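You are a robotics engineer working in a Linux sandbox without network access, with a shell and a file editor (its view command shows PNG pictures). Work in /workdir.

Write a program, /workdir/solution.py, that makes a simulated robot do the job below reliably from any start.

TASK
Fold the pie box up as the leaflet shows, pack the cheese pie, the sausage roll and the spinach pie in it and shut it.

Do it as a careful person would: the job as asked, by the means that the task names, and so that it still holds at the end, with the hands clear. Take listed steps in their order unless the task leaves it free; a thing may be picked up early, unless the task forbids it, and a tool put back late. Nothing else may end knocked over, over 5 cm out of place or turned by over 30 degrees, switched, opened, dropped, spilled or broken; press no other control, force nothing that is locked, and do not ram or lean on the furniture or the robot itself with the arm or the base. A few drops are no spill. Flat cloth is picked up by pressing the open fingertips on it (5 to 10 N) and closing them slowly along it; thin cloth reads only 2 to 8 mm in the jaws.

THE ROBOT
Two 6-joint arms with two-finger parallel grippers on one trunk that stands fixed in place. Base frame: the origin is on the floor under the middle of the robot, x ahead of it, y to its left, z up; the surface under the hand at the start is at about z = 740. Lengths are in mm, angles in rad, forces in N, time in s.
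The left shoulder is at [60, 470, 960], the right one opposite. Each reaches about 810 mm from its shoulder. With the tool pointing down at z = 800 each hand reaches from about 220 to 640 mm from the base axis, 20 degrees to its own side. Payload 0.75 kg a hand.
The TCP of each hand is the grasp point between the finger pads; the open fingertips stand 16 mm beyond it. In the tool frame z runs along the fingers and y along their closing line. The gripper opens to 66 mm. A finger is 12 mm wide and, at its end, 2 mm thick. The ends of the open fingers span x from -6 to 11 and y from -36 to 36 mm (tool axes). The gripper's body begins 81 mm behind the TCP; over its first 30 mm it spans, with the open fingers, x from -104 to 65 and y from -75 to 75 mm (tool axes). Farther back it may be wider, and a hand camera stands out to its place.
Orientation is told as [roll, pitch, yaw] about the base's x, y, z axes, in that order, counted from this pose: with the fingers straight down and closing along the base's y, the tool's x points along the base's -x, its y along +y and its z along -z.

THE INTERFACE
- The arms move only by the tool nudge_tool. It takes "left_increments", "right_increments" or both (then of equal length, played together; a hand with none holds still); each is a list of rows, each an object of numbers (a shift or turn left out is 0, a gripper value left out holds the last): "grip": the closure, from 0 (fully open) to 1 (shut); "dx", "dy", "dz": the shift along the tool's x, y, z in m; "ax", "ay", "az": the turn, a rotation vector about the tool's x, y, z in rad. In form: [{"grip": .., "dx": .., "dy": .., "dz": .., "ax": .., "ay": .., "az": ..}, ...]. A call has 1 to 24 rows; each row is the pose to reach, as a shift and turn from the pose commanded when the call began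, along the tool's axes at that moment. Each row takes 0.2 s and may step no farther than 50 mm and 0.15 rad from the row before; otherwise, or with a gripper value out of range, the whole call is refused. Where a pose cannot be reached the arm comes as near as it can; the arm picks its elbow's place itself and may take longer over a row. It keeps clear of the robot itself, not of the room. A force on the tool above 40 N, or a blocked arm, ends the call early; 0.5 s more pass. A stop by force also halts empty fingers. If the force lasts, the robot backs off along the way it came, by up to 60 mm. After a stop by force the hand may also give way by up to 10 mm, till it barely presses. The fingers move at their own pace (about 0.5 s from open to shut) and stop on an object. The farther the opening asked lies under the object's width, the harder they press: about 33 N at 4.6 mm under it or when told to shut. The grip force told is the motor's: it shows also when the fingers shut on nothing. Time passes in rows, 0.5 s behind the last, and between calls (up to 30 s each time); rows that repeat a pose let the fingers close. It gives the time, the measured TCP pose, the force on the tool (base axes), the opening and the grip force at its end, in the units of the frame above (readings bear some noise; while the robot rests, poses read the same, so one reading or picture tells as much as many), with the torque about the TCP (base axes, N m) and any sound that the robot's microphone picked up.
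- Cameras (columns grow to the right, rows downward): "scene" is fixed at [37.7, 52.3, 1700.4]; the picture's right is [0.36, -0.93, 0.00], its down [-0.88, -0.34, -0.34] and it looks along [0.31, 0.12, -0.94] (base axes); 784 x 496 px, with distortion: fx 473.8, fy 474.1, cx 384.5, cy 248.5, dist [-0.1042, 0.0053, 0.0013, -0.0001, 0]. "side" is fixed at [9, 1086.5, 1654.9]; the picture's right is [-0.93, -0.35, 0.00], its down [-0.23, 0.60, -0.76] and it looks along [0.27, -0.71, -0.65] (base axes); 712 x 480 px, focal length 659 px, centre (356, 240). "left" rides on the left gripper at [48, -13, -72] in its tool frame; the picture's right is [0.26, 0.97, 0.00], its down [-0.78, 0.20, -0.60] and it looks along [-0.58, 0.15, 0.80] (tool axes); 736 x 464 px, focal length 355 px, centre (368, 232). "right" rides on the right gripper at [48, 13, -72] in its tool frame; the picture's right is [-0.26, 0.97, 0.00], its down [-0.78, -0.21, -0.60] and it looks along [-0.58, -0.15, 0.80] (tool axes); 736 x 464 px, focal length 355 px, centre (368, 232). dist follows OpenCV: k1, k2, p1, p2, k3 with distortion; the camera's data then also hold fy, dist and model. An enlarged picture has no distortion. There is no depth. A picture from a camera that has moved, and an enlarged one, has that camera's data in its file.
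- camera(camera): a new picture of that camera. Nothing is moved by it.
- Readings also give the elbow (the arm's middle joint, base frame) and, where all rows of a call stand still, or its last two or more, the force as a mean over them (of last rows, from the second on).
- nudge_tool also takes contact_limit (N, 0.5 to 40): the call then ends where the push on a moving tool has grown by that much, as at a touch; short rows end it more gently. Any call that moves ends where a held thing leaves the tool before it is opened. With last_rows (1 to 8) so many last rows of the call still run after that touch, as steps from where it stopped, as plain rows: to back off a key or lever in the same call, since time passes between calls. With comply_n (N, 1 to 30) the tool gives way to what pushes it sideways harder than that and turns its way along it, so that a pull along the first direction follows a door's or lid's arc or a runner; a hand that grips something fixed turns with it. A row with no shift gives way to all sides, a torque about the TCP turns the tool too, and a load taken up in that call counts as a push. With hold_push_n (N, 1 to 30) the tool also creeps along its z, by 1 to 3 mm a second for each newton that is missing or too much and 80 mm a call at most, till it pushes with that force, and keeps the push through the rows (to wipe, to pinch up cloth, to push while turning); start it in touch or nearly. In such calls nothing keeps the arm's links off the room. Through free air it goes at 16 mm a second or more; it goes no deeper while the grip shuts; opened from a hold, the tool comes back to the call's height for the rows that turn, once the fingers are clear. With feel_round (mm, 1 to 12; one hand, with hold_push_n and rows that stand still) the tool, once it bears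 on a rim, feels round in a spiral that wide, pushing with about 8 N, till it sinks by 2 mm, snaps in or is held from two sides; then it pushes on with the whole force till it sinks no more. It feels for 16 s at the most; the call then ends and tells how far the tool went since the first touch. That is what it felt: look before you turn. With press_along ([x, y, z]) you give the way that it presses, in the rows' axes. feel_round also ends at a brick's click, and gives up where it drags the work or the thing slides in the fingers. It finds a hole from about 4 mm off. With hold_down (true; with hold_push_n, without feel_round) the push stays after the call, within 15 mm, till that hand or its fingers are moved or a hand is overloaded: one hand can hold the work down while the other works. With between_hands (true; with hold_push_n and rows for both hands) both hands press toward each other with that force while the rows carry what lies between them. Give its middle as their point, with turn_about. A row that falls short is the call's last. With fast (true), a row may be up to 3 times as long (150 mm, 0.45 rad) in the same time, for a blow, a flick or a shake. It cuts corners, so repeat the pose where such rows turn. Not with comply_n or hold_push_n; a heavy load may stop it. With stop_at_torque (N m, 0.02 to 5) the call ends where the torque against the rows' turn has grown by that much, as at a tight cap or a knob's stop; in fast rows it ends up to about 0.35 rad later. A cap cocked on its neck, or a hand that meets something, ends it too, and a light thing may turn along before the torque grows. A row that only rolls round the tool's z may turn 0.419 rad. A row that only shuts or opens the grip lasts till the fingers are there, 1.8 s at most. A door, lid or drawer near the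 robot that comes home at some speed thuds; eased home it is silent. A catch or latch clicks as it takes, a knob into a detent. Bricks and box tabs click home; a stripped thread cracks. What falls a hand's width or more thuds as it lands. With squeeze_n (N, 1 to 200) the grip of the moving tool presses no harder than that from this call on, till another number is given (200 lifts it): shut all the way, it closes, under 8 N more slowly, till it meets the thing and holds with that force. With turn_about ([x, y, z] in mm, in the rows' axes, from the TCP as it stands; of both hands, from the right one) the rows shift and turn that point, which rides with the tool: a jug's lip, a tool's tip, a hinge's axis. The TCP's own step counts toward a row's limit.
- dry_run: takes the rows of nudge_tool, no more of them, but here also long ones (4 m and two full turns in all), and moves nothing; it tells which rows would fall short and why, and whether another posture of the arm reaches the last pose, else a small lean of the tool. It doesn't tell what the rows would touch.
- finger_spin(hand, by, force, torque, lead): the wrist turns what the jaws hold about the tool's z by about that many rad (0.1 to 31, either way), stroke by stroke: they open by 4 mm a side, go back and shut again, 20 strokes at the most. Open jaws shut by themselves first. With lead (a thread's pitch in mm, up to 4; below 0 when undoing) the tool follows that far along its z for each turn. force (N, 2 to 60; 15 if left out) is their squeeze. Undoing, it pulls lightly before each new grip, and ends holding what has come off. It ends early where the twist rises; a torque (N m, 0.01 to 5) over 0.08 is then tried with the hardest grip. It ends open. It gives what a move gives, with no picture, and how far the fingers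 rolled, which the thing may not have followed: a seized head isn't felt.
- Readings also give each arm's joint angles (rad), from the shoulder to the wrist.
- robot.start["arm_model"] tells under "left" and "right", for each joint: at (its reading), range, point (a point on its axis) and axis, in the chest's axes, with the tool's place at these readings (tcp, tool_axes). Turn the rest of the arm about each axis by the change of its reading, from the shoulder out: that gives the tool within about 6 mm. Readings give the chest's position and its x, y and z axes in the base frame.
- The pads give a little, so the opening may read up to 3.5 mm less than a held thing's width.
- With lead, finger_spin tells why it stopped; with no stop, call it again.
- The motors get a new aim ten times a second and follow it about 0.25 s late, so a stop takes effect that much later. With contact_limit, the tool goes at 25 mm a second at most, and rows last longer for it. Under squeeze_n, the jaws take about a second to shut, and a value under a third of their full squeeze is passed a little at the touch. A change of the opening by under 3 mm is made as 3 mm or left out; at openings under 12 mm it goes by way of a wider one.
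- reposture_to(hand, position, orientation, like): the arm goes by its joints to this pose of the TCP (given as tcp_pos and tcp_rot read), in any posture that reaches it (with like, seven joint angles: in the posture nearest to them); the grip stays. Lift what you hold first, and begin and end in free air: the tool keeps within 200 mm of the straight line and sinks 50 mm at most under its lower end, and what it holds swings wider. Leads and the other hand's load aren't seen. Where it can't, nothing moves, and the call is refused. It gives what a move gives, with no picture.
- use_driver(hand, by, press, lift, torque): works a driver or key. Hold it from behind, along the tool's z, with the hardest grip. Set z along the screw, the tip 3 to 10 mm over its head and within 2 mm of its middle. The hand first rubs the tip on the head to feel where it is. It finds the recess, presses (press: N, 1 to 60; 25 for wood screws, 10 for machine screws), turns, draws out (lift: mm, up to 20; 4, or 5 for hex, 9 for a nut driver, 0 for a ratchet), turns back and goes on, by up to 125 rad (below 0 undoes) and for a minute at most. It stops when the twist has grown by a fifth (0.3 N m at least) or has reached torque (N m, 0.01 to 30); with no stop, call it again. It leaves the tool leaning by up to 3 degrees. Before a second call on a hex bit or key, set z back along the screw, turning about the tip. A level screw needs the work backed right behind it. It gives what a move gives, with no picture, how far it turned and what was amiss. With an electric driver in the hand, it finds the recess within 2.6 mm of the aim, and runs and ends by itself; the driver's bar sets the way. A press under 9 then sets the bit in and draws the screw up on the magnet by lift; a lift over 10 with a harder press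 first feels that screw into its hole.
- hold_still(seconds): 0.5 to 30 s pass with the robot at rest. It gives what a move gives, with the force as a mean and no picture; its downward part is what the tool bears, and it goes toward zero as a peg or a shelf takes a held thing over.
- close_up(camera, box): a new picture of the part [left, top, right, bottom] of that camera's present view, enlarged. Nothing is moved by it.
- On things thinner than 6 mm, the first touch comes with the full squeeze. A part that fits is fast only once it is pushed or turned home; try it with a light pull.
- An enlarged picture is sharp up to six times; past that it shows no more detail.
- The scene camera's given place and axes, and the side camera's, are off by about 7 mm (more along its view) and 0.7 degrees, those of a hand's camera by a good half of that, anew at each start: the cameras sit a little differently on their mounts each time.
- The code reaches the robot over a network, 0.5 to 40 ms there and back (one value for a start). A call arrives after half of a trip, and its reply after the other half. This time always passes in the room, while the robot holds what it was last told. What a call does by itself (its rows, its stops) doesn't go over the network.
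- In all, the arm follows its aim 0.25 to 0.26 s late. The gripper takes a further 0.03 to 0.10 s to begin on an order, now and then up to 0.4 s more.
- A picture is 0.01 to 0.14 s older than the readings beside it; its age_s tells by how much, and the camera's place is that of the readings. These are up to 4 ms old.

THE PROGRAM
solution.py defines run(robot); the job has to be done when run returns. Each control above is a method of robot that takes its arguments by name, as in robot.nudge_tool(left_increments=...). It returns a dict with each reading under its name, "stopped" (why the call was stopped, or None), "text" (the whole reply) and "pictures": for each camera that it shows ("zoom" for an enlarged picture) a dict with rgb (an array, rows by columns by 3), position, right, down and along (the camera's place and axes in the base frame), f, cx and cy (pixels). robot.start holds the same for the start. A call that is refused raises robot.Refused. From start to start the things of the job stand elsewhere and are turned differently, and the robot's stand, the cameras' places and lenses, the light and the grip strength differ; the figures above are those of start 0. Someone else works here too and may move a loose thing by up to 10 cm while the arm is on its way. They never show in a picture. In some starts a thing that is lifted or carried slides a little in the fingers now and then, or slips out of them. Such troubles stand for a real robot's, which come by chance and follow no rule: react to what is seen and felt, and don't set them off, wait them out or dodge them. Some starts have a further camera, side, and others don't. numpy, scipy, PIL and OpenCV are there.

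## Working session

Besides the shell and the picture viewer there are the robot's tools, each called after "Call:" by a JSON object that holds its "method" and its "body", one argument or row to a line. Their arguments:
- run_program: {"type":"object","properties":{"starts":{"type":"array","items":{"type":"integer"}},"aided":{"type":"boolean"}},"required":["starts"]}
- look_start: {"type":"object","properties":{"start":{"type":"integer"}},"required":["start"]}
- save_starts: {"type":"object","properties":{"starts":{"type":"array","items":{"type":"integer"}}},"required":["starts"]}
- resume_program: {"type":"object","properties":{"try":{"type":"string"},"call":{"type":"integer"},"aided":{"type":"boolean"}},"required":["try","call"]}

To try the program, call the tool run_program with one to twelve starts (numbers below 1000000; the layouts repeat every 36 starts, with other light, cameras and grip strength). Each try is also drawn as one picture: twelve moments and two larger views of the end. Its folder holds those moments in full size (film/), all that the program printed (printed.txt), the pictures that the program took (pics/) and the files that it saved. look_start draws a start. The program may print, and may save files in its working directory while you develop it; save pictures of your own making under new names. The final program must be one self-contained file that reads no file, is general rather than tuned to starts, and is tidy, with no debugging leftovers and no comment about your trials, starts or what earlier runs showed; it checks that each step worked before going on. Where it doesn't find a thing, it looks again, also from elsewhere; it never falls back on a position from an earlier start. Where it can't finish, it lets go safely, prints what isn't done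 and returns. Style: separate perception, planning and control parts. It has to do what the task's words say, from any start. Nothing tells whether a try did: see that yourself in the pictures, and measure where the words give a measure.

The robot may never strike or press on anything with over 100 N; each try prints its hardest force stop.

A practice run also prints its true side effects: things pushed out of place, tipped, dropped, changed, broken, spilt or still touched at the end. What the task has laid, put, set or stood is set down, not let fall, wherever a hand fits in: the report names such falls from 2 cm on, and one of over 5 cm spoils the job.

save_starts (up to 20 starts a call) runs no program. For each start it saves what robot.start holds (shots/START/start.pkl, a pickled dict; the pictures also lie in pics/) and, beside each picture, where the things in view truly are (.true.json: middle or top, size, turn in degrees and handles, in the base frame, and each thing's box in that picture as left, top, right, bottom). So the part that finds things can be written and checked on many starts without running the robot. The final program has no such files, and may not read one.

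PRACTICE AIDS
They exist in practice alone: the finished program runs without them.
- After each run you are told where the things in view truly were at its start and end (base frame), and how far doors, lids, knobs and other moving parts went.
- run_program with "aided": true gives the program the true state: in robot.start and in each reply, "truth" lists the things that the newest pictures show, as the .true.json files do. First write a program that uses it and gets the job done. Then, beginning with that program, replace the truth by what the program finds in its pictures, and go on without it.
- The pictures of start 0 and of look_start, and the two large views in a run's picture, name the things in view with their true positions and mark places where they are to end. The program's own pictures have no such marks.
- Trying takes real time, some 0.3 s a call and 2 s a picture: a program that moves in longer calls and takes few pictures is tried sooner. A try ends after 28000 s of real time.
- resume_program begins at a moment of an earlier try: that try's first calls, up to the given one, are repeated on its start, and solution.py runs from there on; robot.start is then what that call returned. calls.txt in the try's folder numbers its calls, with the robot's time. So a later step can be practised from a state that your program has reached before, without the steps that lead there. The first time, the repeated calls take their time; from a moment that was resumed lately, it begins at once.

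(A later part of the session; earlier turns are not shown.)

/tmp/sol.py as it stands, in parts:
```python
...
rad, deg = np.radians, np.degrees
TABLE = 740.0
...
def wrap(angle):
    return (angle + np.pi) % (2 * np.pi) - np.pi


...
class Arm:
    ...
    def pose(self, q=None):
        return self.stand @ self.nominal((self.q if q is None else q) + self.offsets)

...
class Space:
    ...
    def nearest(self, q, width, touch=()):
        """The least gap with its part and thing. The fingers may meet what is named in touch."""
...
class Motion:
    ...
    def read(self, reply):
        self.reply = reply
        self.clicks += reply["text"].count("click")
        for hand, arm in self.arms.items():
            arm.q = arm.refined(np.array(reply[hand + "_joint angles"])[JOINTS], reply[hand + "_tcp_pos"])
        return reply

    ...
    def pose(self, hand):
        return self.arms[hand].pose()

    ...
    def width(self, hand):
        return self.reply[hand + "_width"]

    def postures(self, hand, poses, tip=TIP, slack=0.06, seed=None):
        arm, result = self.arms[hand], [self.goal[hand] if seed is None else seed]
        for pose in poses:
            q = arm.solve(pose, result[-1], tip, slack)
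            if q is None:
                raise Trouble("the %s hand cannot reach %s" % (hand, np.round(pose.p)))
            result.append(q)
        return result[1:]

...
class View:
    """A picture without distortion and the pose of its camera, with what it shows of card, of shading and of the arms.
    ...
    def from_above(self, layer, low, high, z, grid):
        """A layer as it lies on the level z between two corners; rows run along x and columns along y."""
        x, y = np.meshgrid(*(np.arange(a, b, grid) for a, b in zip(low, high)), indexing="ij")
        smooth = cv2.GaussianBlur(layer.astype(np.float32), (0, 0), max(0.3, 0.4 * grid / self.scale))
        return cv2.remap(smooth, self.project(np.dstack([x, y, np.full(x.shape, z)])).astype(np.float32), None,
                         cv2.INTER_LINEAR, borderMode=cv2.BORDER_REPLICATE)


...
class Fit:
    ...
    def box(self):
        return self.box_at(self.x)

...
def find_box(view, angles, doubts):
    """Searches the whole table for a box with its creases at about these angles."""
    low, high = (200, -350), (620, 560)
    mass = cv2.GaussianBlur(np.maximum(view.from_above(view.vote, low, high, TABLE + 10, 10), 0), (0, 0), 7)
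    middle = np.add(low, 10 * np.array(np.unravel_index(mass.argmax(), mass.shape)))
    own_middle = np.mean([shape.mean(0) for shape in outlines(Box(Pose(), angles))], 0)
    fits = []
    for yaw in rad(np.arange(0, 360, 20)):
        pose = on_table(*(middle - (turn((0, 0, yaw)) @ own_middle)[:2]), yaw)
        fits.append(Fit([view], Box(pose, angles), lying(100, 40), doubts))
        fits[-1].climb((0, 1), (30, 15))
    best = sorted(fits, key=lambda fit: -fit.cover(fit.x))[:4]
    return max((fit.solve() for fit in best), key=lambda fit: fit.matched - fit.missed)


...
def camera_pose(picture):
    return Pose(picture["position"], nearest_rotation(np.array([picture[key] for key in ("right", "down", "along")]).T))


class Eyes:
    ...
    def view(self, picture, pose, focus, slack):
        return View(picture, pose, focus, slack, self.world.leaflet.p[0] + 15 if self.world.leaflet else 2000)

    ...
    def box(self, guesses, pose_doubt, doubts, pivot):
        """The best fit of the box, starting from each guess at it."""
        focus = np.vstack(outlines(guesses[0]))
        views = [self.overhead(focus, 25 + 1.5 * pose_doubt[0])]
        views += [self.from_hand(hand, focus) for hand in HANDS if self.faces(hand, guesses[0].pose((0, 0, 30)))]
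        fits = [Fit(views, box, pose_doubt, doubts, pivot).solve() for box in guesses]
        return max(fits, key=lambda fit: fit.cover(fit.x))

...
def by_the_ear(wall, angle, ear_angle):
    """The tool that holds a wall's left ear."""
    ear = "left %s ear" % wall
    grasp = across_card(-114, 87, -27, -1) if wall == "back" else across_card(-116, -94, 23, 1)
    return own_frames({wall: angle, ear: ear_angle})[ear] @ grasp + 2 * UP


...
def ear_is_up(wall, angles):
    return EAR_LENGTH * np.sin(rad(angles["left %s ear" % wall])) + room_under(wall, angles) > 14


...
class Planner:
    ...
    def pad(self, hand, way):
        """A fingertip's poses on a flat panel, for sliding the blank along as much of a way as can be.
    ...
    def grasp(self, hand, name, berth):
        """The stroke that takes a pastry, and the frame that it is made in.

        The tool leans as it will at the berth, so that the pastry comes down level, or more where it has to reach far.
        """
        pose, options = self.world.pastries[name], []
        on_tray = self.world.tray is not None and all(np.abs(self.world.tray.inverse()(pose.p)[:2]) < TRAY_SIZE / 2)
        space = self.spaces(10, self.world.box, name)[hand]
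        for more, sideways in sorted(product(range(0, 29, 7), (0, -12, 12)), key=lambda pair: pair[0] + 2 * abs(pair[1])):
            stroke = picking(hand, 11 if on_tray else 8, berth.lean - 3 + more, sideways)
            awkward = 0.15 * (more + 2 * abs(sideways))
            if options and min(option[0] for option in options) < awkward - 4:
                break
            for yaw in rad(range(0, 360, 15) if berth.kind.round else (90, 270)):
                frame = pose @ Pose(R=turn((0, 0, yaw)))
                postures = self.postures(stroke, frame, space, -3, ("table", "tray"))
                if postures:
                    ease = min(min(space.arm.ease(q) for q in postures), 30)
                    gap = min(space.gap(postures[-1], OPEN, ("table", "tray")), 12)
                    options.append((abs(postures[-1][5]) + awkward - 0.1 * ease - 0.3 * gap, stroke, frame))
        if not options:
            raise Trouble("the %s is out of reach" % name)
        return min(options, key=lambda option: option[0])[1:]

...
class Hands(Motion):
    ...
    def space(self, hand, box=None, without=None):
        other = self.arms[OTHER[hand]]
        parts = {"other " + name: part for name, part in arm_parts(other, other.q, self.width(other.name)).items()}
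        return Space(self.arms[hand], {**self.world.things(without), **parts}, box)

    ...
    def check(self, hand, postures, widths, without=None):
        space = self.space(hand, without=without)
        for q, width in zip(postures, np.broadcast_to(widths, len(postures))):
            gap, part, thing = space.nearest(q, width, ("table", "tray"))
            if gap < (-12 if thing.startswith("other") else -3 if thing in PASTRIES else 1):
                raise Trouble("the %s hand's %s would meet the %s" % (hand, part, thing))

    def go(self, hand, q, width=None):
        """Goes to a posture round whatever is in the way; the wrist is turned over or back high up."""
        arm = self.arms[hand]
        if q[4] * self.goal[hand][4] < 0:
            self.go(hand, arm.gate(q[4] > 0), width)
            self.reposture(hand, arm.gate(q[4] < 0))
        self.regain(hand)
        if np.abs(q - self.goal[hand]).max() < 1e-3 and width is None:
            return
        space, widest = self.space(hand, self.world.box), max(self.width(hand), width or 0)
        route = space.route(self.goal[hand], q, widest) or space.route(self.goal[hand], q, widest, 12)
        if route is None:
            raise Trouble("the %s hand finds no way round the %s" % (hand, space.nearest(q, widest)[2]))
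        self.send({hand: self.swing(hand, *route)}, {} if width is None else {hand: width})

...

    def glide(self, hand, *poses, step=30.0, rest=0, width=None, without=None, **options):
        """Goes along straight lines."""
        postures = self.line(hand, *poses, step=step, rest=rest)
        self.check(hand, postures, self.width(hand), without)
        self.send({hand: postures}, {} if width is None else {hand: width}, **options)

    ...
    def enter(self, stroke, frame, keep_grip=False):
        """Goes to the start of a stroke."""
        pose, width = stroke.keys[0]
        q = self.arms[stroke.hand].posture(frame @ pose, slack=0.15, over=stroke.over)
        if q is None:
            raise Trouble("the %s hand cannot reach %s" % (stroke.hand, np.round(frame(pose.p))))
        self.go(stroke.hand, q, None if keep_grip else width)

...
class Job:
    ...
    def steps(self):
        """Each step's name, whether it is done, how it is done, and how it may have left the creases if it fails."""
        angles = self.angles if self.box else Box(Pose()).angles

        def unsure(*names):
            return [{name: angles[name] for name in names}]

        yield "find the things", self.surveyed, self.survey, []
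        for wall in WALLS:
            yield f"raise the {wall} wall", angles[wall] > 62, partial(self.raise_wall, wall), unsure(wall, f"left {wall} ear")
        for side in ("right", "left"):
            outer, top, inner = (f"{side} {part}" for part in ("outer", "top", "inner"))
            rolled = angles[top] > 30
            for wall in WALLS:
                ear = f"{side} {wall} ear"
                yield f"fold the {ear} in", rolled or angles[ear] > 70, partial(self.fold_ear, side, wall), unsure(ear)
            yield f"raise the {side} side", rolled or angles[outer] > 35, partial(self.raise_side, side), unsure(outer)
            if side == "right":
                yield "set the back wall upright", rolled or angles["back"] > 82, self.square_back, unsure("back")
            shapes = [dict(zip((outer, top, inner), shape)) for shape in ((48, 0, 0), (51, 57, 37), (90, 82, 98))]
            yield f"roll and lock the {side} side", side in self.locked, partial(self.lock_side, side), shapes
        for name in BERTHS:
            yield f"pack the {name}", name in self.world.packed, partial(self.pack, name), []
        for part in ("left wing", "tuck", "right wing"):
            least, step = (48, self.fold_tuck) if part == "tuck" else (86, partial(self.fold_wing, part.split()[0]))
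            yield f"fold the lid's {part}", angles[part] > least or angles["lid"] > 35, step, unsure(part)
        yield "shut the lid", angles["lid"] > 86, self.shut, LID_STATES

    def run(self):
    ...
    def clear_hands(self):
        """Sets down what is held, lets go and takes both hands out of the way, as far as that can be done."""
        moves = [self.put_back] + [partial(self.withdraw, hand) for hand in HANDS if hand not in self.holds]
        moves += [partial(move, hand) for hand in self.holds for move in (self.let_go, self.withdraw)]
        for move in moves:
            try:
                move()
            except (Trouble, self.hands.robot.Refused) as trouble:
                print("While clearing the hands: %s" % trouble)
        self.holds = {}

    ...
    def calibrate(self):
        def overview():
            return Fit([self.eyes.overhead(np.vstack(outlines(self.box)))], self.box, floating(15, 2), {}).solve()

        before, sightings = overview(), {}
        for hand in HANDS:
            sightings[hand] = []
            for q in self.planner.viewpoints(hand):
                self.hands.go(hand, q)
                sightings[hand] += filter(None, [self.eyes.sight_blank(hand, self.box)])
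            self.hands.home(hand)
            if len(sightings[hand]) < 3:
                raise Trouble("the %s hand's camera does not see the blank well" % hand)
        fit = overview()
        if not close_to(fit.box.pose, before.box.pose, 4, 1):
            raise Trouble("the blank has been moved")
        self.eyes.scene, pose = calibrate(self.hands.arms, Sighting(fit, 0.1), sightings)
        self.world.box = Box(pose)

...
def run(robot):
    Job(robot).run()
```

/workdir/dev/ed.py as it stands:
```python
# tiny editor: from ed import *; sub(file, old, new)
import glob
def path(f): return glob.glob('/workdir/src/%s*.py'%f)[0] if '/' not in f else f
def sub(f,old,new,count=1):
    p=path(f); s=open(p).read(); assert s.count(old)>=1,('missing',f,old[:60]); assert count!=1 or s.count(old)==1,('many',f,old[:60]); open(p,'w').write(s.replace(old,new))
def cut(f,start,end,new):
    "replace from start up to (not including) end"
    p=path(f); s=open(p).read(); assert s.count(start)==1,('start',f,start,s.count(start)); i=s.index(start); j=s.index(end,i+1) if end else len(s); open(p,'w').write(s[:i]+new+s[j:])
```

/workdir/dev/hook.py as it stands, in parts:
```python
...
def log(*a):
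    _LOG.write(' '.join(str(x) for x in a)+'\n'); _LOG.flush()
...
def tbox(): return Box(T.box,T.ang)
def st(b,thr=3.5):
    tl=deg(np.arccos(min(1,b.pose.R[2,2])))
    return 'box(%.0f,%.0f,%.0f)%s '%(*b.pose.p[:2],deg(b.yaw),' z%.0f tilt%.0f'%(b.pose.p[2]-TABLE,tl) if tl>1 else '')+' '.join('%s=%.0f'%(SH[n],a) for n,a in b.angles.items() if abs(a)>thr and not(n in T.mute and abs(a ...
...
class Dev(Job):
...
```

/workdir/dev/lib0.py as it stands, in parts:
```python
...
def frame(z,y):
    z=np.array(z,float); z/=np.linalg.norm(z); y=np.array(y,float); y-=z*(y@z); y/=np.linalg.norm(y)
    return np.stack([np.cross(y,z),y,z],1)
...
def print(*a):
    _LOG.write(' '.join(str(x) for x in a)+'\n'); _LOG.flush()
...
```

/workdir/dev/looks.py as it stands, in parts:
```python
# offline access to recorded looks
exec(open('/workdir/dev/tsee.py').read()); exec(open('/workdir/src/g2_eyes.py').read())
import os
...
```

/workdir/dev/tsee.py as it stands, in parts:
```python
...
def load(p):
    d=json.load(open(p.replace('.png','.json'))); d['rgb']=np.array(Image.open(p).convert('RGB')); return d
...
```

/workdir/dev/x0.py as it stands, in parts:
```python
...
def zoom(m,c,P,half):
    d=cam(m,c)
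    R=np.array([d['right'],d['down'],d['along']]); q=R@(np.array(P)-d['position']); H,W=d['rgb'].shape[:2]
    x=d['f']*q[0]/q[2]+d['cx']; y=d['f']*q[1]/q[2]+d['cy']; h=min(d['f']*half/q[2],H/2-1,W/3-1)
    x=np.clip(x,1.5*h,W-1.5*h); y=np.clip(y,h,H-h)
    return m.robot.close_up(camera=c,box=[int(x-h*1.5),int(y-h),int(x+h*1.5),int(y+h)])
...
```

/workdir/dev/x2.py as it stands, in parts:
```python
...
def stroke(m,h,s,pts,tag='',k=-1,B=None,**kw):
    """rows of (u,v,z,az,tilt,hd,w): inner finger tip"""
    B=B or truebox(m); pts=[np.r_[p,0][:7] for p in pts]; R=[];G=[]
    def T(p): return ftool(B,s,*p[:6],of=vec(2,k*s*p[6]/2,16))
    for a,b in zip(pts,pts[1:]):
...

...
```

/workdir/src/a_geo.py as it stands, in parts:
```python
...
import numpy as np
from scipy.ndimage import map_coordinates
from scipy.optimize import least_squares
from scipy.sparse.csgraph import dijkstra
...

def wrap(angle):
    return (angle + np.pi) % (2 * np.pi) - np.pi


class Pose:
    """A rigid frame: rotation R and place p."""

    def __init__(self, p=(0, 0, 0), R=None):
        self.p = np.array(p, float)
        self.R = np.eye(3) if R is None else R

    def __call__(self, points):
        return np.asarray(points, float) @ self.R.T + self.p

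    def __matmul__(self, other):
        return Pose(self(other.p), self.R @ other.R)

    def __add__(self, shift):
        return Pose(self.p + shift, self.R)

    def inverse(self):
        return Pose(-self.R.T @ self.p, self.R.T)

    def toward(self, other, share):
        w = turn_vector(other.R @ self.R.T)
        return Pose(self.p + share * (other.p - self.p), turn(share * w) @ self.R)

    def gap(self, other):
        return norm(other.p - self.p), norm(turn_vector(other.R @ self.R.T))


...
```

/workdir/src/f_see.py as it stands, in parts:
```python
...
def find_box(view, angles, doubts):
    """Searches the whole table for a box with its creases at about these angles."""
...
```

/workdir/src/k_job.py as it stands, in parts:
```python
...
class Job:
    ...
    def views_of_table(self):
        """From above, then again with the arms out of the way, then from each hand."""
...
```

```bash
cd /workdir && cat > /tmp/e.py <<'E'
import sys,re,glob; sys.path.insert(0,'/workdir/dev')
from ed import *
sub('e_','"the %s hand cannot reach %s" % (hand, np.round(pose.p))','f"the {hand} hand cannot reach {np.round(pose.p)}"')
sub('h_','ear = "left %s ear" % wall','ear = f"left {wall} ear"')
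sub('h_','angles["left %s ear" % wall]','angles[f"left {wall} ear"]')
sub('i_','"the %s is out of reach" % name','f"the {name} is out of reach"')
sub('j_','''"the %s hand's %s would meet the %s" % (hand, part, thing)''','''f"the {hand} hand's {part} would meet the {thing}"''')
sub('j_','"the %s hand finds no way round the %s" % (hand, space.nearest(q, widest)[2])','f"the {hand} hand finds no way round the {space.nearest(q, widest)[2]}"')
sub('j_','"the %s hand cannot reach %s" % (stroke.hand, np.round(frame(pose.p)))','f"the {stroke.hand} hand cannot reach {np.round(frame(pose.p))}"')
sub('k_','"While clearing the hands: %s" % trouble','f"While clearing the hands: {trouble}"')
sub('k_','''"the %s hand's camera does not see the blank well" % hand''','''f"the {hand} hand's camera does not see the blank well"''')
sub('k_','"left %s ear" % wall','f"left {wall} ear"',2)
sub('j_','step=30.0, rest=0, width=None, without=None, **options):','step=30.0, rest=0, width=None, **options):')
sub('j_','self.check(hand, postures, self.width(hand), without)','self.check(hand, postures, self.width(hand))')
E
python3 /tmp/e.py; cat mk; ./mk final out=/tmp/sol.py; python3 - <<'E'
import ast,re,collections
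s=open('/tmp/sol.py').read(); t=ast.parse(s)
names=[n.name for n in ast.walk(t) if isinstance(n,(ast.FunctionDef,ast.ClassDef))]+[x.id for n in t.body if isinstance(n,ast.Assign) for tg in n.targets for x in ast.walk(tg) if isinstance(x,ast.Name)]+[a.asname or a.name for n in t.body if isinstance(n,(ast.Import,ast.ImportFrom)) for a in n.names]
print([n for n in set(names) if len(re.findall(r'\b%s\b'%re.escape(n),s))<2])
print(len(s.split('\n')),max(map(len,s.split('\n'))),sum(len(l)>125 for l in s.split('\n')))
E
python3 -m pyflakes /tmp/sol.py 2>&1 | head; sed -n 60,200p src/h_moves.py; sed -n 136,180p src/g_find.py
```

```text
#!/usr/bin/env python3
"""./mk [final] [truth] [stop=NAME] [from=RUN:START:CALL] [with=file]"""
import sys,glob,pickle,py_compile
a=dict((x.split('=',1)+[True])[:2] for x in sys.argv[1:])
s=''.join(open(f).read() for f in sorted(glob.glob('/workdir/src/*.py'),key=lambda f:f.replace('g2_','gz_')))
if 'final' not in a:
    state=None
    if 'from' in a:
        r,n,c=map(int,a['from'].split(':')); state=c,pickle.load(open('/workdir/runs/%03d_start%d/rec.pkl'%(r,n),'rb'))['states'][c]
    s+='\nTRUTH=%r; STOP=%r; STATE=%r\n'%('truth' in a,a.get('stop'),state)+open('/workdir/dev/hook.py').read()
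    if 'with' in a: s+=open(a['with']).read()
out=a.get('out','/workdir/solution.py'); open(out,'w').write(s); py_compile.compile(out,doraise=True)
['map_coordinates', '__add__', 'wrap', '__call__', '__matmul__']
2620 130 6
python3.13: No module named pyflakes


def pinning(wall):
    """Sets the right hand's shut fingers on a wall's right ear."""
    def make(z):
        return tool_pose(vec(122, WALLS[wall] * 88, z), 0, 32, 0 if wall == "back" else 180), 0

    return Stroke("right", make, [30, 3], stride=14)


def prying(wall):
    """Sets a fingertip of the left hand on the table just off the end of a wall's left ear."""
    def make(z):
        return tool_pose(vec(-153, WALLS[wall] * 85, z), 180, 7, 0, fingertip(OPEN / 2)), OPEN

    return Stroke("left", make, [25, 1], stride=12)


def by_the_ear(wall, angle, ear_angle):
    """The tool that holds a wall's left ear."""
    ear = f"left {wall} ear"
    grasp = across_card(-114, 87, -27, -1) if wall == "back" else across_card(-116, -94, 23, 1)
    return own_frames({wall: angle, ear: ear_angle})[ear] @ grasp + 2 * UP


def room_under(wall, angles):
    """How much lower than on the flat blank a finger can pass under a wall's ear."""
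    return np.clip(20 * np.sin(rad(angles[wall])), 0, 14)


def ear_is_up(wall, angles):
    return EAR_LENGTH * np.sin(rad(angles[f"left {wall} ear"])) + room_under(wall, angles) > 14


def wall_raising(wall, angles):
    """Slips a finger under a wall's left ear, shuts the jaws at the fourth key and rolls the wall upright."""
    s, now = WALLS[wall], angles[wall]
    R = by_the_ear(wall, 0, 45 - 0.38 * now).R
    frame = own_frames({wall: now})[wall] @ Pose(-room_under(wall, angles) * UP)

    def make(share, u, z, angle, ear_angle, width):
        under = frame @ Pose(vec(u, s * (87 - 0.4 * (u + 117)), z) - R @ fingertip(s * 22), R)
        return under.toward(by_the_ear(wall, angle, ear_angle), share), width

    first = now + 2, 42 - 0.38 * now
    keys = [(0, u, z, *first, 44) for u, z in ((-165, 30), (-160, 7), (-118, 7))]
    keys += [(1, -118, 7, *pair, 0) for pair in (first, (45 + now / 2, 25 - now / 4), (90, 0))]
    return Stroke("left", make, keys, over=True)


def wall_creasing(wall):
    """Rolls the held wall far past upright, so that it stands once it springs back."""
    top = (160, -31) if wall == "back" else (146, -27)
    return Stroke("left", lambda *angles: (by_the_ear(wall, *angles), 0), [(90, 0), (135, -22), top, (106, -3)], over=True)


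def front_grip(angle=90, lean=23):
    return pinching("left", own_frames({"front": angle})["front"] @ across_card(-35, -100.5, 90 - lean, -1), 45, 40)


def side_grip(side, lean=24, height=32):
    return pinching(side, beside(side)(88.3, 4, height, -90, lean, -90, 0)[0], 75, 26)


PIVOTS = {"right": vec(-140, 0, 0), "left": vec(91, 0, 0)}


def tipped(side, angle):
    """The box with that side lifted by the angle; a side wall that still lies flat stays on the table."""
    R = turn((0, -SIDES[side] * rad(angle), 0))
    return Pose(PIVOTS[side] - R @ PIVOTS[side], R)


def back_ear_folding(side, angles):
    """One finger sweeps the back ear in, below the lid's wing. The back wall gives way unless it is locked already."""
    s, ear = SIDES[side], side + " back ear"
    first, last = ((-22, 52, -100, 30), (-28, 50, -100, 30)) if s > 0 else ((-10, 50, -90, 30), (-10, 55, -110, 30))

    def behind(angle, out, up, gap, back=angles["back"]):
        return tuple(own_frames({"back": back, ear: angle})[ear]((s * (88.5 + out), 58.5 + up, 1 - gap)) * (s, 1, 1))

    farthest = behind(157, 43, 25, 3, 66) if s > 0 else behind(150, 42, 32, 3)
    keys = [behind(0, 85, 60, 26) + first, behind(0, 42, 35, 24) + first, behind(0, 42, 34, 3) + first,
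            behind(35, 42, 33, 3) + first, behind(70, 42, 32, 3) + first, behind(110, 42, 31, 3) + last,
            farthest + last, (80, 8, 62) + last, (125, -15, 85, -15 if s > 0 else 0, 46, -95, 0)]
    return Stroke(side, beside(side), keys)


def front_ear_folding(side):
    keys = [(140, -82, 85, 0, 42), (130, -80, 28, 0, 42), (126, -38, 28, 0, 42), (103, -19, 28, 0, 44),
            (75, -18, 28, 5, 46), (54, -35, 30, 15, 48), (78, -18, 50, 5, 42), (130, -25, 80, 0, 42)]
    return Stroke(side, beside(side), [key + (-95, 0) if side == "right" else key[:3] + (12, 38, -90, 0) for key in keys])


def side_raising(side):
    """The open jaws go round the side wall's end like a fork, and the lower finger lifts it upright."""
    leans = (10, 8, 0, -12, -22) if side == "right" else (0, 0, -5, -10, -15)

    def under(radius, angle):
        c, s = np.cos(rad(angle)), np.sin(rad(angle))
        return 90.7 + radius * c + 2 * s, -25 if side == "right" else -25 - angle / 6, radius * s - 1

    keys = [(250, -25, -18, leans[0], 62), (185, -25, -24, leans[0], 62), under(85, 5) + (leans[1], 60),
            under(66, 30) + (leans[2], 54), under(56, 60) + (leans[3], 46), under(54, 89) + (leans[4], 40)]
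    keys += [under(*polar) + (leans[3], 46) for polar in ((56, 60), (80, 40), (150, 38), (170, 45))]
    return Stroke(side, beside(side), [key + (90, OPEN) for key in keys])


def back_squaring(angles):
    """Takes the folded right back ear from above and draws the back wall upright by it."""
    ear = "right back ear"
    grasp = own_frames({"back": 90, ear: 90})[ear].inverse() @ beside("right")(88.5, 20, 32, -90, 31, -90, 0)[0]

    def make(back, angle, ear_angle, width):
        return own_frames({"back": angle, ear: ear_angle})[ear] @ grasp @ Pose((0, 0, -back)), width

    now = angles["back"], angles[ear]
    return Stroke("left", make, [(50, *now, 30), (0, *now, 30), (0, *now, 0), (0, 93, 89, 0)], stride=6)


def side_rolling(side, angles):
    """One finger pushes the side wall upright, rolls its inner half over the ears and ends with the jaws round it.

    A wall that has been rolled before is curled, or stands doubled already, and is met accordingly.
    """
    if side == "right":
        turns = (0, 29, -106), (-10, 32, -97), (-30, 33, -90), (-50, 30, -90), (-70, 26, -90), (-82, 23, -90)
    else:
        turns = (-15, 17, -109), (-22, 19, -101), (-40, 20, -92), (-60, 18, -90), (-80, 16, -90), (-90, 15, -90)
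    slope = rad(np.clip(angles[side + " outer"], 38, 50))
    end, height = 90.7 + 133 * np.cos(slope), 133 * np.sin(slope)
    inward = [(42, -8, 70, 3, 56), (50, -2, 42, 4, 45), (60, 0, 22, 5, 34)]
    if angles[side + " top"] < 30:
        keys = [(end + 19, -18, height - 24, 0, 50), (160, -18, height / 2 + 27, 0, 50), (125, -18, 84, 0, 50),
                (92, -15, 95, 1, 55), (52, -12, 96, 2, 56)] + inward
    elif angles[side + " outer"] < 75:
        keys = [(135, -15, 95, 0, 40), (112, -15, 64, 0, 45), (85, -14, 69, 1, 52), (58, -12, 71, 2, 56)] + inward
    else:
        keys = [(68, 2, 90, 5, 36)]
    return Stroke(side, beside(side), [(u, v, z, *turns[i], width) for u, v, z, i, width in keys + [(68, 2, 13, 5, 26)]])



class Sighting:
    """Where one view puts the blank, and how sure that is, allowing for the play of what carries the camera."""

    def __init__(self, fit, play):
        self.camera, self.pose = fit.views[0].pose, fit.box.pose
        carried = np.eye(6)
        carried[:3, 3:] = -cross_matrix(self.pose.p - self.camera.p)
        carried *= play * vec(1, 1, 1, 0.005, 0.005, 0.005)
        self.whiten = np.linalg.inv(np.linalg.cholesky(fit.covariance[:6, :6] + carried @ carried.T))

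    def error(self, camera, blank):
        """How ill it agrees with the camera and the blank being at these poses."""
        expected = self.camera @ camera.inverse() @ blank
        return self.whiten @ np.r_[expected.p - self.pose.p, turn_vector(expected.R @ self.pose.R.T)]


def calibrate(arms, overview, sightings):
    """Finds the joints' offsets and where the arms and the cameras truly sit, from views of the blank.

    sightings lists for each hand its posture, its camera's place on the tool and the Sighting. The arms are put right;
    the poses of the scene camera and of the blank are returned.
    """
    arm_doubt = np.r_[rad([0.4, 0.4, 0.4, 2, 2, 2]), 3, 3, 3, [0.007] * 3, 2, 2, 2, [0.007] * 3]
    doubt = np.r_[30, 30, 0.1, 7, 7, 10, [0.012] * 3, arm_doubt, arm_doubt]
    start = on_table(*overview.pose.p[:2], Box(overview.pose).yaw)

    def apply(x):
        x = x * doubt
        for arm, own in zip(arms.values(), x[9:].reshape(2, -1)):
            shoulder = Pose(arm.shoulder)
            arm.offsets, arm.mount = own[:6], small_pose(own[6:12])
            arm.stand = shoulder @ small_pose(own[12:]) @ shoulder.inverse()
        return overview.camera @ small_pose(x[3:9]), start @ small_pose(vec(x[0], x[1], 0, 0, 0, x[2]))

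    def errors(x):
        camera, blank = apply(x)
        return np.concatenate([x, overview.error(camera, blank)] + [
            sighting.error(arm.pose(q) @ lens @ arm.mount, blank)
            for hand, arm in arms.items() for q, lens, sighting in sightings[hand]])

    return apply(least_squares(errors, np.zeros(len(doubt)), loss="soft_l1", f_scale=2.5, ftol=1e-4).x)
```

```bash
cd /workdir && cat > /tmp/e.py <<'E'
import sys,re,glob; sys.path.insert(0,'/workdir/dev')
from ed import *
sub('a_','from scipy.ndimage import map_coordinates\n','')
cut('a_','def wrap(angle):','class Pose:','')
E
python3 /tmp/e.py; cat > dev/e26.py <<'E'
def _search(s,angles,doubts):
    best=None
    for v in s.views_of_table():
        f=find_box(v,angles,doubts); log('  search',f.agreement,f.matched,st(f.box),'truth',st(tbox())); best=best or f
    return best.box
Dev.search=_search
E
./mk stop="raise the back" with=dev/e26.py
```

```text
(no output)
```

Call:
{"method": "run_program", "body": {
  "starts": [42],
  "aided": true
}}

```text
start 42: the program ran to its end; ended at 94 s after 45 calls; force stops 0; side effects: none; picture: runs/079_start42/film.png
truly, at the start (base frame, mm): pie box middle [361.0, 111.0, 741.0], turned -65.0 degrees; cheese pie middle [539.0, -210.0, 754.0], turned 106.0 degrees; pie box inside top [365.0, 113.0, 742.0], turned -65.0 degrees; sausage roll middle [455.0, -234.0, 755.0], turned 106.0 degrees; spinach pie middle [370.0, -259.0, 754.0], turned 106.0 degrees; pie box front wall middle [279.0, 73.0, 741.0], turned to 0.0 degrees (shut 90.0, open 0.0); pie box left outer wall middle [309.0, 222.0, 741.0], turned to -0.0 degrees (shut 90.0, open 0.0); pie box back wall middle [443.0, 150.0, 741.0], turned to -0.0 degrees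 (shut 90.0, open 0.0); pie box left front ear middle [232.0, 177.0, 741.0], turned to -0.0 degrees (shut 90.0, open 0.0); pie box right outer wall middle [413.0, 0.0, 741.0], turned to -0.0 degrees (shut 90.0, open 0.0); pastry tray middle [455.0, -234.0, 744.0], turned 106.0 degrees; pie box right front ear middle [329.0, -30.0, 741.0], turned to -0.0 degrees (shut 90.0, open 0.0); pie box left wall top middle [294.0, 253.0, 741.0], turned to 0.0 degrees (shut 90.0, open 0.0); pie box left back ear middle [393.0, 252.0, 741.0], turned to 0.0 degrees (shut 90.0, open 0.0); pie box right back ear middle [490.0, 45.0, 741.0], turned to 0.0 degrees (shut 90.0, open 0.0); pie box right wall top middle [428.0, -31.0, 741.0], turned to 0.0 degrees (shut 90.0, open 0.0)
truly, at the end (base frame, mm): pie box middle [361.0, 111.0, 741.0], turned -65.0 degrees; cheese pie middle [539.0, -210.0, 754.0], turned 106.0 degrees; pie box inside top [365.0, 113.0, 742.0], turned -65.0 degrees; sausage roll middle [455.0, -234.0, 755.0], turned 106.0 degrees; spinach pie middle [370.0, -259.0, 754.0], turned 106.0 degrees; pie box left inner wall middle [280.0, 284.0, 741.0], turned to 0.0 degrees (shut 90.0, open 0.0); dehumidifier fan middle [530.0, -690.0, 910.0], turned to -0.0 degrees (shut 0.0, open 360.0); pie box left wall top middle [294.0, 253.0, 741.0], turned to 0.0 degrees (shut 90.0, open 0.0); pie box left back ear middle [393.0, 252.0, 741.0], turned to 0.0 degrees (shut 90.0, open 0.0); pie box left lid wing middle [480.0, 285.0, 741.0], turned to 0.0 degrees (shut 90.0, open 0.0); pie box left outer wall middle [309.0, 222.0, 741.0], turned to -0.0 degrees (shut 90.0, open 0.0); pastry tray middle [455.0, -234.0, 744.0], turned 106.0 degrees; pie box left front ear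 middle [232.0, 177.0, 741.0], turned to -0.0 degrees (shut 90.0, open 0.0); pie box back wall middle [443.0, 150.0, 741.0], turned to -0.0 degrees (shut 90.0, open 0.0); pie box lid middle [524.0, 187.0, 741.0], turned to -0.0 degrees (shut 90.0, open 0.0)
truly, parts that move: pie box front wall turns from 90 (shut) to 0 (open) degrees: 0 at the start, 0 to 0 on the way, 0 at the end; pie box left outer wall turns from 90 (shut) to 0 (open) degrees: -0 at the start, -0 to -0 on the way, -0 at the end; pie box back wall turns from 90 (shut) to 0 (open) degrees: -0 at the start, -0 to -0 on the way, -0 at the end; pie box left front ear turns from 90 (shut) to 0 (open) degrees: -0 at the start, -0 to -0 on the way, -0 at the end; pie box right outer wall turns from 90 (shut) to 0 (open) degrees: -0 at the start, -0 to -0 on the way, -0 at the end; pie box right front ear turns from 90 (shut) to 0 (open) degrees: -0 at the start, -0 to -0 on the way, -0 at the end; pie box left wall top turns from 90 (shut) to 0 (open) degrees: 0 at the start, 0 to 0 on the way, 0 at the end; pie box left back ear turns from 90 (shut) to 0 (open) degrees: 0 at the start, 0 to 0 on the way, 0 at the end
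```

```bash
cd /workdir && cut -c1-200 runs/079_start42/log.txt; ./mk
```

```text
== find the things  #0 t0 cpu1 box(361,111,-65)  
    #1 t3 l[-320 114 278] w66 F[1 3 2] r[494 -265 279] w66 F[0 3 1] box(361,111,-65)  tray[455 -234 744]/106/0 
  search 0.9732142857142857 436 box(379,109,-64)  truth box(361,111,-65) 
  search 0.9642857142857143 432 box(379,109,-64)  truth box(361,111,-65) 
  search 0.9776119402985075 262 box(346,112,-66)  truth box(361,111,-65) 
  search 0.0 0 box(200,505,0)  truth box(361,111,-65) 
  cal left [-0.1 -0.7 -0.2 -0.3 -1.   0.5] [ 4.2 -2.4 -1.3] [-1.5  0.7  0. ]
  cal right [-0.5 -0.2 -0.5  2.5 -1.   1.3] [-4.   0.3  2.7] [ 0.7 -1.3 -1.6]
  blank err [1.  4.1 0. ] [0.  0.  0.1] leaflet [663.5 104.  740. ] tray [ 458. -231.  740.] ['sausage roll', 'spinach pie', 'cheese pie']
== raise the back wall  #45 t92 cpu11 box(361,111,-65)  
END t92 cpu11 box(361,111,-65)  
```

```bash
cd /workdir && cat > /tmp/e.py <<'E'
import sys,re,glob; sys.path.insert(0,'/workdir/dev')
from ed import *
sub('f_','''    mass = cv2.GaussianBlur(np.maximum(view.from_above(view.vote, low, high, TABLE + 10, 10), 0), (0, 0), 7)
''','''    card = np.pad(np.maximum(view.vote[20:-20, 20:-20], 0), 20)
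    mass = cv2.GaussianBlur(view.from_above(card, low, high, TABLE + 10, 10), (0, 0), 7)
''')
E
python3 /tmp/e.py; cat > /tmp/t42.py <<'E'
import subprocess,json,sys,glob
subprocess.run(['/workdir/mk','final','out=/tmp/sol.py']); exec(open('/tmp/sol.py').read())
corners = np.array([(x, y, TABLE) for x in (200, 720) for y in (-450, 550)],float); ims=[]
for k,f in enumerate(sorted(glob.glob('/workdir/runs/079_start42/pics/*zoom.json'))[:4]):
    d=f[:-5]; m=json.load(open(d+'.json')); m['rgb']=cv2.imread(d+'.png')[...,::-1]
    v=View(m,camera_pose(m),corners,12 if k<2 else 25,2000)
    f=find_box(v,{},{}); print(f.agreement,f.matched,f.missed,f.box.pose.p,deg(f.box.yaw))
E
python3 /tmp/t42.py; ./mk
```

```text
0.9732142857142857 436 9 [378.58965404 109.02274948 740.        ] -63.980167542633694
0.9642857142857143 432 13 [378.61981126 108.99051355 740.        ] -63.99422970195023
0.9776119402985075 262 3 [353.3813761  115.62795301 740.        ] -66.12264081147583
0.848605577689243 213 35 [365.97043799  95.38390774 740.        ] -61.11445759844703
```

Call:
{"method": "run_program", "body": {
  "starts": [42,45,52,54,55,72,74,75,80,81,85,86],
  "aided": true
}}

```text
start 42: the program ran to its end; ended at 973 s after 546 calls; force stops 0; side effects: none; picture: runs/080_start42/film.png
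truly, at the start (base frame, mm): pie box middle [361.0, 111.0, 741.0], turned -65.0 degrees; cheese pie middle [539.0, -210.0, 754.0], turned 106.0 degrees; pie box inside top [365.0, 113.0, 742.0], turned -65.0 degrees; sausage roll middle [455.0, -234.0, 755.0], turned 106.0 degrees; spinach pie middle [370.0, -259.0, 754.0], turned 106.0 degrees; pie box front wall middle [279.0, 73.0, 741.0], turned to 0.0 degrees (shut 90.0, open 0.0); pie box left outer wall middle [309.0, 222.0, 741.0], turned to -0.0 degrees (shut 90.0, open 0.0); pie box back wall middle [443.0, 150.0, 741.0], turned to -0.0 degrees (shut 90.0, open 0.0); pie box left front ear middle [232.0, 177.0, 741.0], turned to -0.0 degrees (shut 90.0, open 0.0); pie box right outer wall middle [413.0, 0.0, 741.0], turned to -0.0 degrees (shut 90.0, open 0.0); pastry tray middle [455.0, -234.0, 744.0], turned 106.0 degrees; pie box right front ear middle [329.0, -30.0, 741.0], turned to -0.0 degrees (shut 90.0, open 0.0); pie box left wall top middle [294.0, 253.0, 741.0], turned to 0.0 degrees (shut 90.0, open 0.0); pie box left back ear middle [393.0, 252.0, 741.0], turned to 0.0 degrees (shut 90.0, open 0.0); pie box right back ear middle [490.0, 45.0, 741.0], turned to 0.0 degrees (shut 90.0, open 0.0); pie box right wall top middle [428.0, -31.0, 741.0], turned to 0.0 degrees (shut 90.0, open 0.0)
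truly, at the end (base frame, mm): pie box middle [376.0, 151.0, 741.0], turned -85.0 degrees; cheese pie middle [357.0, 187.0, 752.0], turned -177.0 degrees; pie box inside top [380.0, 152.0, 742.0], turned -85.0 degrees; sausage roll middle [416.0, 126.0, 753.0], turned -86.0 degrees; spinach pie middle [364.0, 113.0, 752.0], turned -97.0 degrees; pie box left wall top middle [368.0, 240.0, 805.0], turned to 88.2 degrees (shut 90.0, open 0.0); pie box left outer wall middle [368.0, 242.0, 773.0], turned to 89.6 degrees (shut 90.0, open 0.0); pie box left lid wing middle [369.0, 233.0, 779.0], turned to 91.5 degrees (shut 90.0, open 0.0); pie box left front ear middle [336.0, 237.0, 772.0], turned to 89.5 degrees (shut 90.0, open 0.0); pie box left inner wall middle [369.0, 237.0, 774.0], turned to 91.1 degrees (shut 90.0, open 0.0); dehumidifier fan middle [530.0, -690.0, 910.0], turned to -0.0 degrees (shut 0.0, open 360.0); pie box left back ear middle [400.0, 242.0, 771.0], turned to 89.5 degrees (shut 90.0, open 0.0); pie box lid middle [376.0, 151.0, 803.0], turned to 91.5 degrees (shut 90.0, open 0.0); pastry tray middle [455.0, -234.0, 744.0], turned 106.0 degrees; pie box front wall middle [317.0, 146.0, 773.0], turned to 89.4 degrees (shut 90.0, open 0.0); pie box tuck flap middle [319.0, 147.0, 772.0], turned to 88.1 degrees (shut 90.0, open 0.0)
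truly, parts that move: pie box front wall turns from 90 (shut) to 0 (open) degrees: 0 at the start, -0.7 to 143.7 on the way, 89.4 at the end; pie box left outer wall turns from 90 (shut) to 0 (open) degrees: -0 at the start, -0.6 to 90.4 on the way, 89.6 at the end; pie box back wall turns from 90 (shut) to 0 (open) degrees: -0 at the start, -0 to 146.7 on the way, 90.6 at the end; pie box left front ear turns from 90 (shut) to 0 (open) degrees: -0 at the start, -26.4 to 152.5 on the way, 89.5 at the end; pie box right outer wall turns from 90 (shut) to 0 (open) degrees: -0 at the start, -2.3 to 90.4 on the way, 89.6 at the end; pie box right front ear turns from 90 (shut) to 0 (open) degrees: -0 at the start, -6.4 to 152.7 on the way, 89.5 at the end; pie box left wall top turns from 90 (shut) to 0 (open) degrees: 0 at the start, -0.3 to 101.3 on the way, 88.2 at the end; pie box left back ear turns from 90 (shut) to 0 (open) degrees: 0 at the start, -24.5 to 151.4 on the way, 89.5 at the end
The box is folded, packed and shut.

start 45: the program ran to its end; ended at 1010 s after 574 calls; force stops 0; side effects: none; picture: runs/080_start45/film.png
truly, at the start (base frame, mm): pie box middle [384.0, 315.0, 741.0], turned -69.0 degrees; cheese pie middle [409.0, -136.0, 754.0], turned -29.0 degrees; pie box inside top [387.0, 316.0, 742.0], turned -69.0 degrees; sausage roll middle [452.0, -59.0, 755.0], turned -29.0 degrees; spinach pie middle [495.0, 18.0, 754.0], turned -29.0 degrees; pie box left outer wall middle [340.0, 429.0, 741.0], turned to -0.0 degrees (shut 90.0, open 0.0); pie box back wall middle [468.0, 347.0, 741.0], turned to -0.0 degrees (shut 90.0, open 0.0); pie box front wall middle [299.0, 282.0, 741.0], turned to 0.0 degrees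 (shut 90.0, open 0.0); pie box left back ear middle [426.0, 453.0, 741.0], turned to 0.0 degrees (shut 90.0, open 0.0); pie box left wall top middle [327.0, 461.0, 741.0], turned to 0.0 degrees (shut 90.0, open 0.0); pie box left front ear middle [260.0, 390.0, 741.0], turned to -0.0 degrees (shut 90.0, open 0.0); pie box left inner wall middle [315.0, 493.0, 741.0], turned to 0.0 degrees (shut 90.0, open 0.0); pie box right outer wall middle [428.0, 200.0, 741.0], turned to -0.0 degrees (shut 90.0, open 0.0); pie box right back ear middle [507.0, 240.0, 741.0], turned to 0.0 degrees (shut 90.0, open 0.0); pie box right front ear middle [341.0, 176.0, 741.0], turned to -0.0 degrees (shut 90.0, open 0.0); pie box lid middle [552.0, 379.0, 741.0], turned to -0.0 degrees (shut 90.0, open 0.0)
truly, at the end (base frame, mm): pie box middle [369.0, 173.0, 741.0], turned -90.0 degrees; cheese pie middle [355.0, 210.0, 752.0], turned 180.0 degrees; pie box inside top [373.0, 173.0, 742.0], turned -90.0 degrees; sausage roll middle [407.0, 146.0, 753.0], turned 91.0 degrees; spinach pie middle [351.0, 135.0, 752.0], turned -105.0 degrees; dehumidifier fan middle [530.0, -490.0, 910.0], turned to -0.0 degrees (shut 0.0, open 360.0); dehumidifier switch middle [402.0, -670.0, 915.0], turned to -0.0 degrees (shut 0.0, open 56.0); pie box left wall top middle [368.0, 262.0, 805.0], turned to 87.6 degrees (shut 90.0, open 0.0); pie box left outer wall middle [368.0, 264.0, 773.0], turned to 89.6 degrees (shut 90.0, open 0.0); pie box left front ear middle [335.0, 262.0, 772.0], turned to 89.5 degrees (shut 90.0, open 0.0); pie box left lid wing middle [368.0, 256.0, 779.0], turned to 90.2 degrees (shut 90.0, open 0.0); pie box left inner wall middle [368.0, 259.0, 774.0], turned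 to 91.7 degrees (shut 90.0, open 0.0); pie box left back ear middle [400.0, 262.0, 771.0], turned to 89.5 degrees (shut 90.0, open 0.0); pie box lid middle [369.0, 173.0, 803.0], turned to 91.5 degrees (shut 90.0, open 0.0); pie box front wall middle [310.0, 173.0, 773.0], turned to 89.4 degrees (shut 90.0, open 0.0); pie box tuck flap middle [312.0, 173.0, 772.0], turned to 88.1 degrees (shut 90.0, open 0.0)
truly, parts that move: pie box left outer wall turns from 90 (shut) to 0 (open) degrees: -0 at the start, -0.7 to 90.4 on the way, 89.6 at the end; pie box back wall turns from 90 (shut) to 0 (open) degrees: -0 at the start, -0 to 146.7 on the way, 90.6 at the end; pie box front wall turns from 90 (shut) to 0 (open) degrees: 0 at the start, 0 to 142.6 on the way, 89.4 at the end; pie box left back ear turns from 90 (shut) to 0 (open) degrees: 0 at the start, -24 to 155.2 on the way, 89.5 at the end; pie box left wall top turns from 90 (shut) to 0 (open) degrees: 0 at the start, -0.3 to 103.7 on the way, 87.6 at the end; pie box left front ear turns from 90 (shut) to 0 (open) degrees: -0 at the start, -27.5 to 148.9 on the way, 89.5 at the end; pie box left inner wall turns from 90 (shut) to 0 (open) degrees: 0 at the start, 0 to 107 on the way, 91.7 at the end; pie box right outer wall turns from 90 (shut) to 0 (open) degrees: -0 at the start, -2 to 90.4 on the way, 89.6 at the end
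The box is folded, packed and shut.

start 52: the program ran to its end; ended at 886 s after 514 calls; force stops 0; side effects: none; picture: runs/080_start52/film.png
truly, at the start (base frame, mm): pie box middle [308.0, 130.0, 741.0], turned -88.0 degrees; cheese pie middle [276.0, -251.0, 754.0], turned -101.0 degrees; pie box inside top [312.0, 130.0, 742.0], turned -88.0 degrees; sausage roll middle [363.0, -268.0, 755.0], turned -101.0 degrees; spinach pie middle [449.0, -284.0, 754.0], turned -101.0 degrees; pastry tray middle [363.0, -268.0, 744.0], turned -101.0 degrees; pie box front wall middle [218.0, 126.0, 741.0], turned to 0.0 degrees (shut 90.0, open 0.0); pie box right outer wall middle [313.0, 7.0, 741.0], turned to -0.0 degrees (shut 90.0, open 0.0); pie box right front ear middle [224.0, 12.0, 741.0], turned to -0.0 degrees (shut 90.0, open 0.0); pie box right wall top middle [315.0, -27.0, 741.0], turned to 0.0 degrees (shut 90.0, open 0.0); pie box back wall middle [399.0, 134.0, 741.0], turned to -0.0 degrees (shut 90.0, open 0.0); pie box right back ear middle [402.0, 19.0, 741.0], turned to 0.0 degrees (shut 90.0, open 0.0); pie box right inner wall middle [316.0, -61.0, 741.0], turned to 0.0 degrees (shut 90.0, open 0.0); pie box left front ear middle [214.0, 240.0, 741.0], turned to -0.0 degrees (shut 90.0, open 0.0); pie box left outer wall middle [303.0, 253.0, 741.0], turned to -0.0 degrees (shut 90.0, open 0.0); pie box left back ear middle [392.0, 248.0, 741.0], turned to 0.0 degrees (shut 90.0, open 0.0)
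truly, at the end (base frame, mm): pie box middle [386.0, 155.0, 741.0], turned -85.0 degrees; cheese pie middle [365.0, 192.0, 752.0], turned 5.0 degrees; pie box inside top [390.0, 155.0, 742.0], turned -85.0 degrees; sausage roll middle [424.0, 131.0, 753.0], turned 92.0 degrees; spinach pie middle [372.0, 119.0, 752.0], turned 55.0 degrees; pie box left wall top middle [379.0, 243.0, 805.0], turned to 88.1 degrees (shut 90.0, open 0.0); pie box left outer wall middle [379.0, 245.0, 773.0], turned to 89.6 degrees (shut 90.0, open 0.0); pie box left front ear middle [346.0, 240.0, 772.0], turned to 89.5 degrees (shut 90.0, open 0.0); pie box left lid wing middle [379.0, 236.0, 779.0], turned to 91.6 degrees (shut 90.0, open 0.0); pie box left inner wall middle [379.0, 240.0, 774.0], turned to 91.3 degrees (shut 90.0, open 0.0); pie box left back ear middle [411.0, 246.0, 771.0], turned to 89.5 degrees (shut 90.0, open 0.0); pastry tray middle [363.0, -268.0, 744.0], turned -101.0 degrees; dehumidifier fan middle [480.0, -740.0, 910.0], turned to -0.0 degrees (shut 0.0, open 360.0); pie box lid middle [387.0, 155.0, 803.0], turned to 91.5 degrees (shut 90.0, open 0.0); pie box front wall middle [328.0, 150.0, 773.0], turned to 89.4 degrees (shut 90.0, open 0.0); pie box tuck flap middle [330.0, 150.0, 772.0], turned to 88.1 degrees (shut 90.0, open 0.0)
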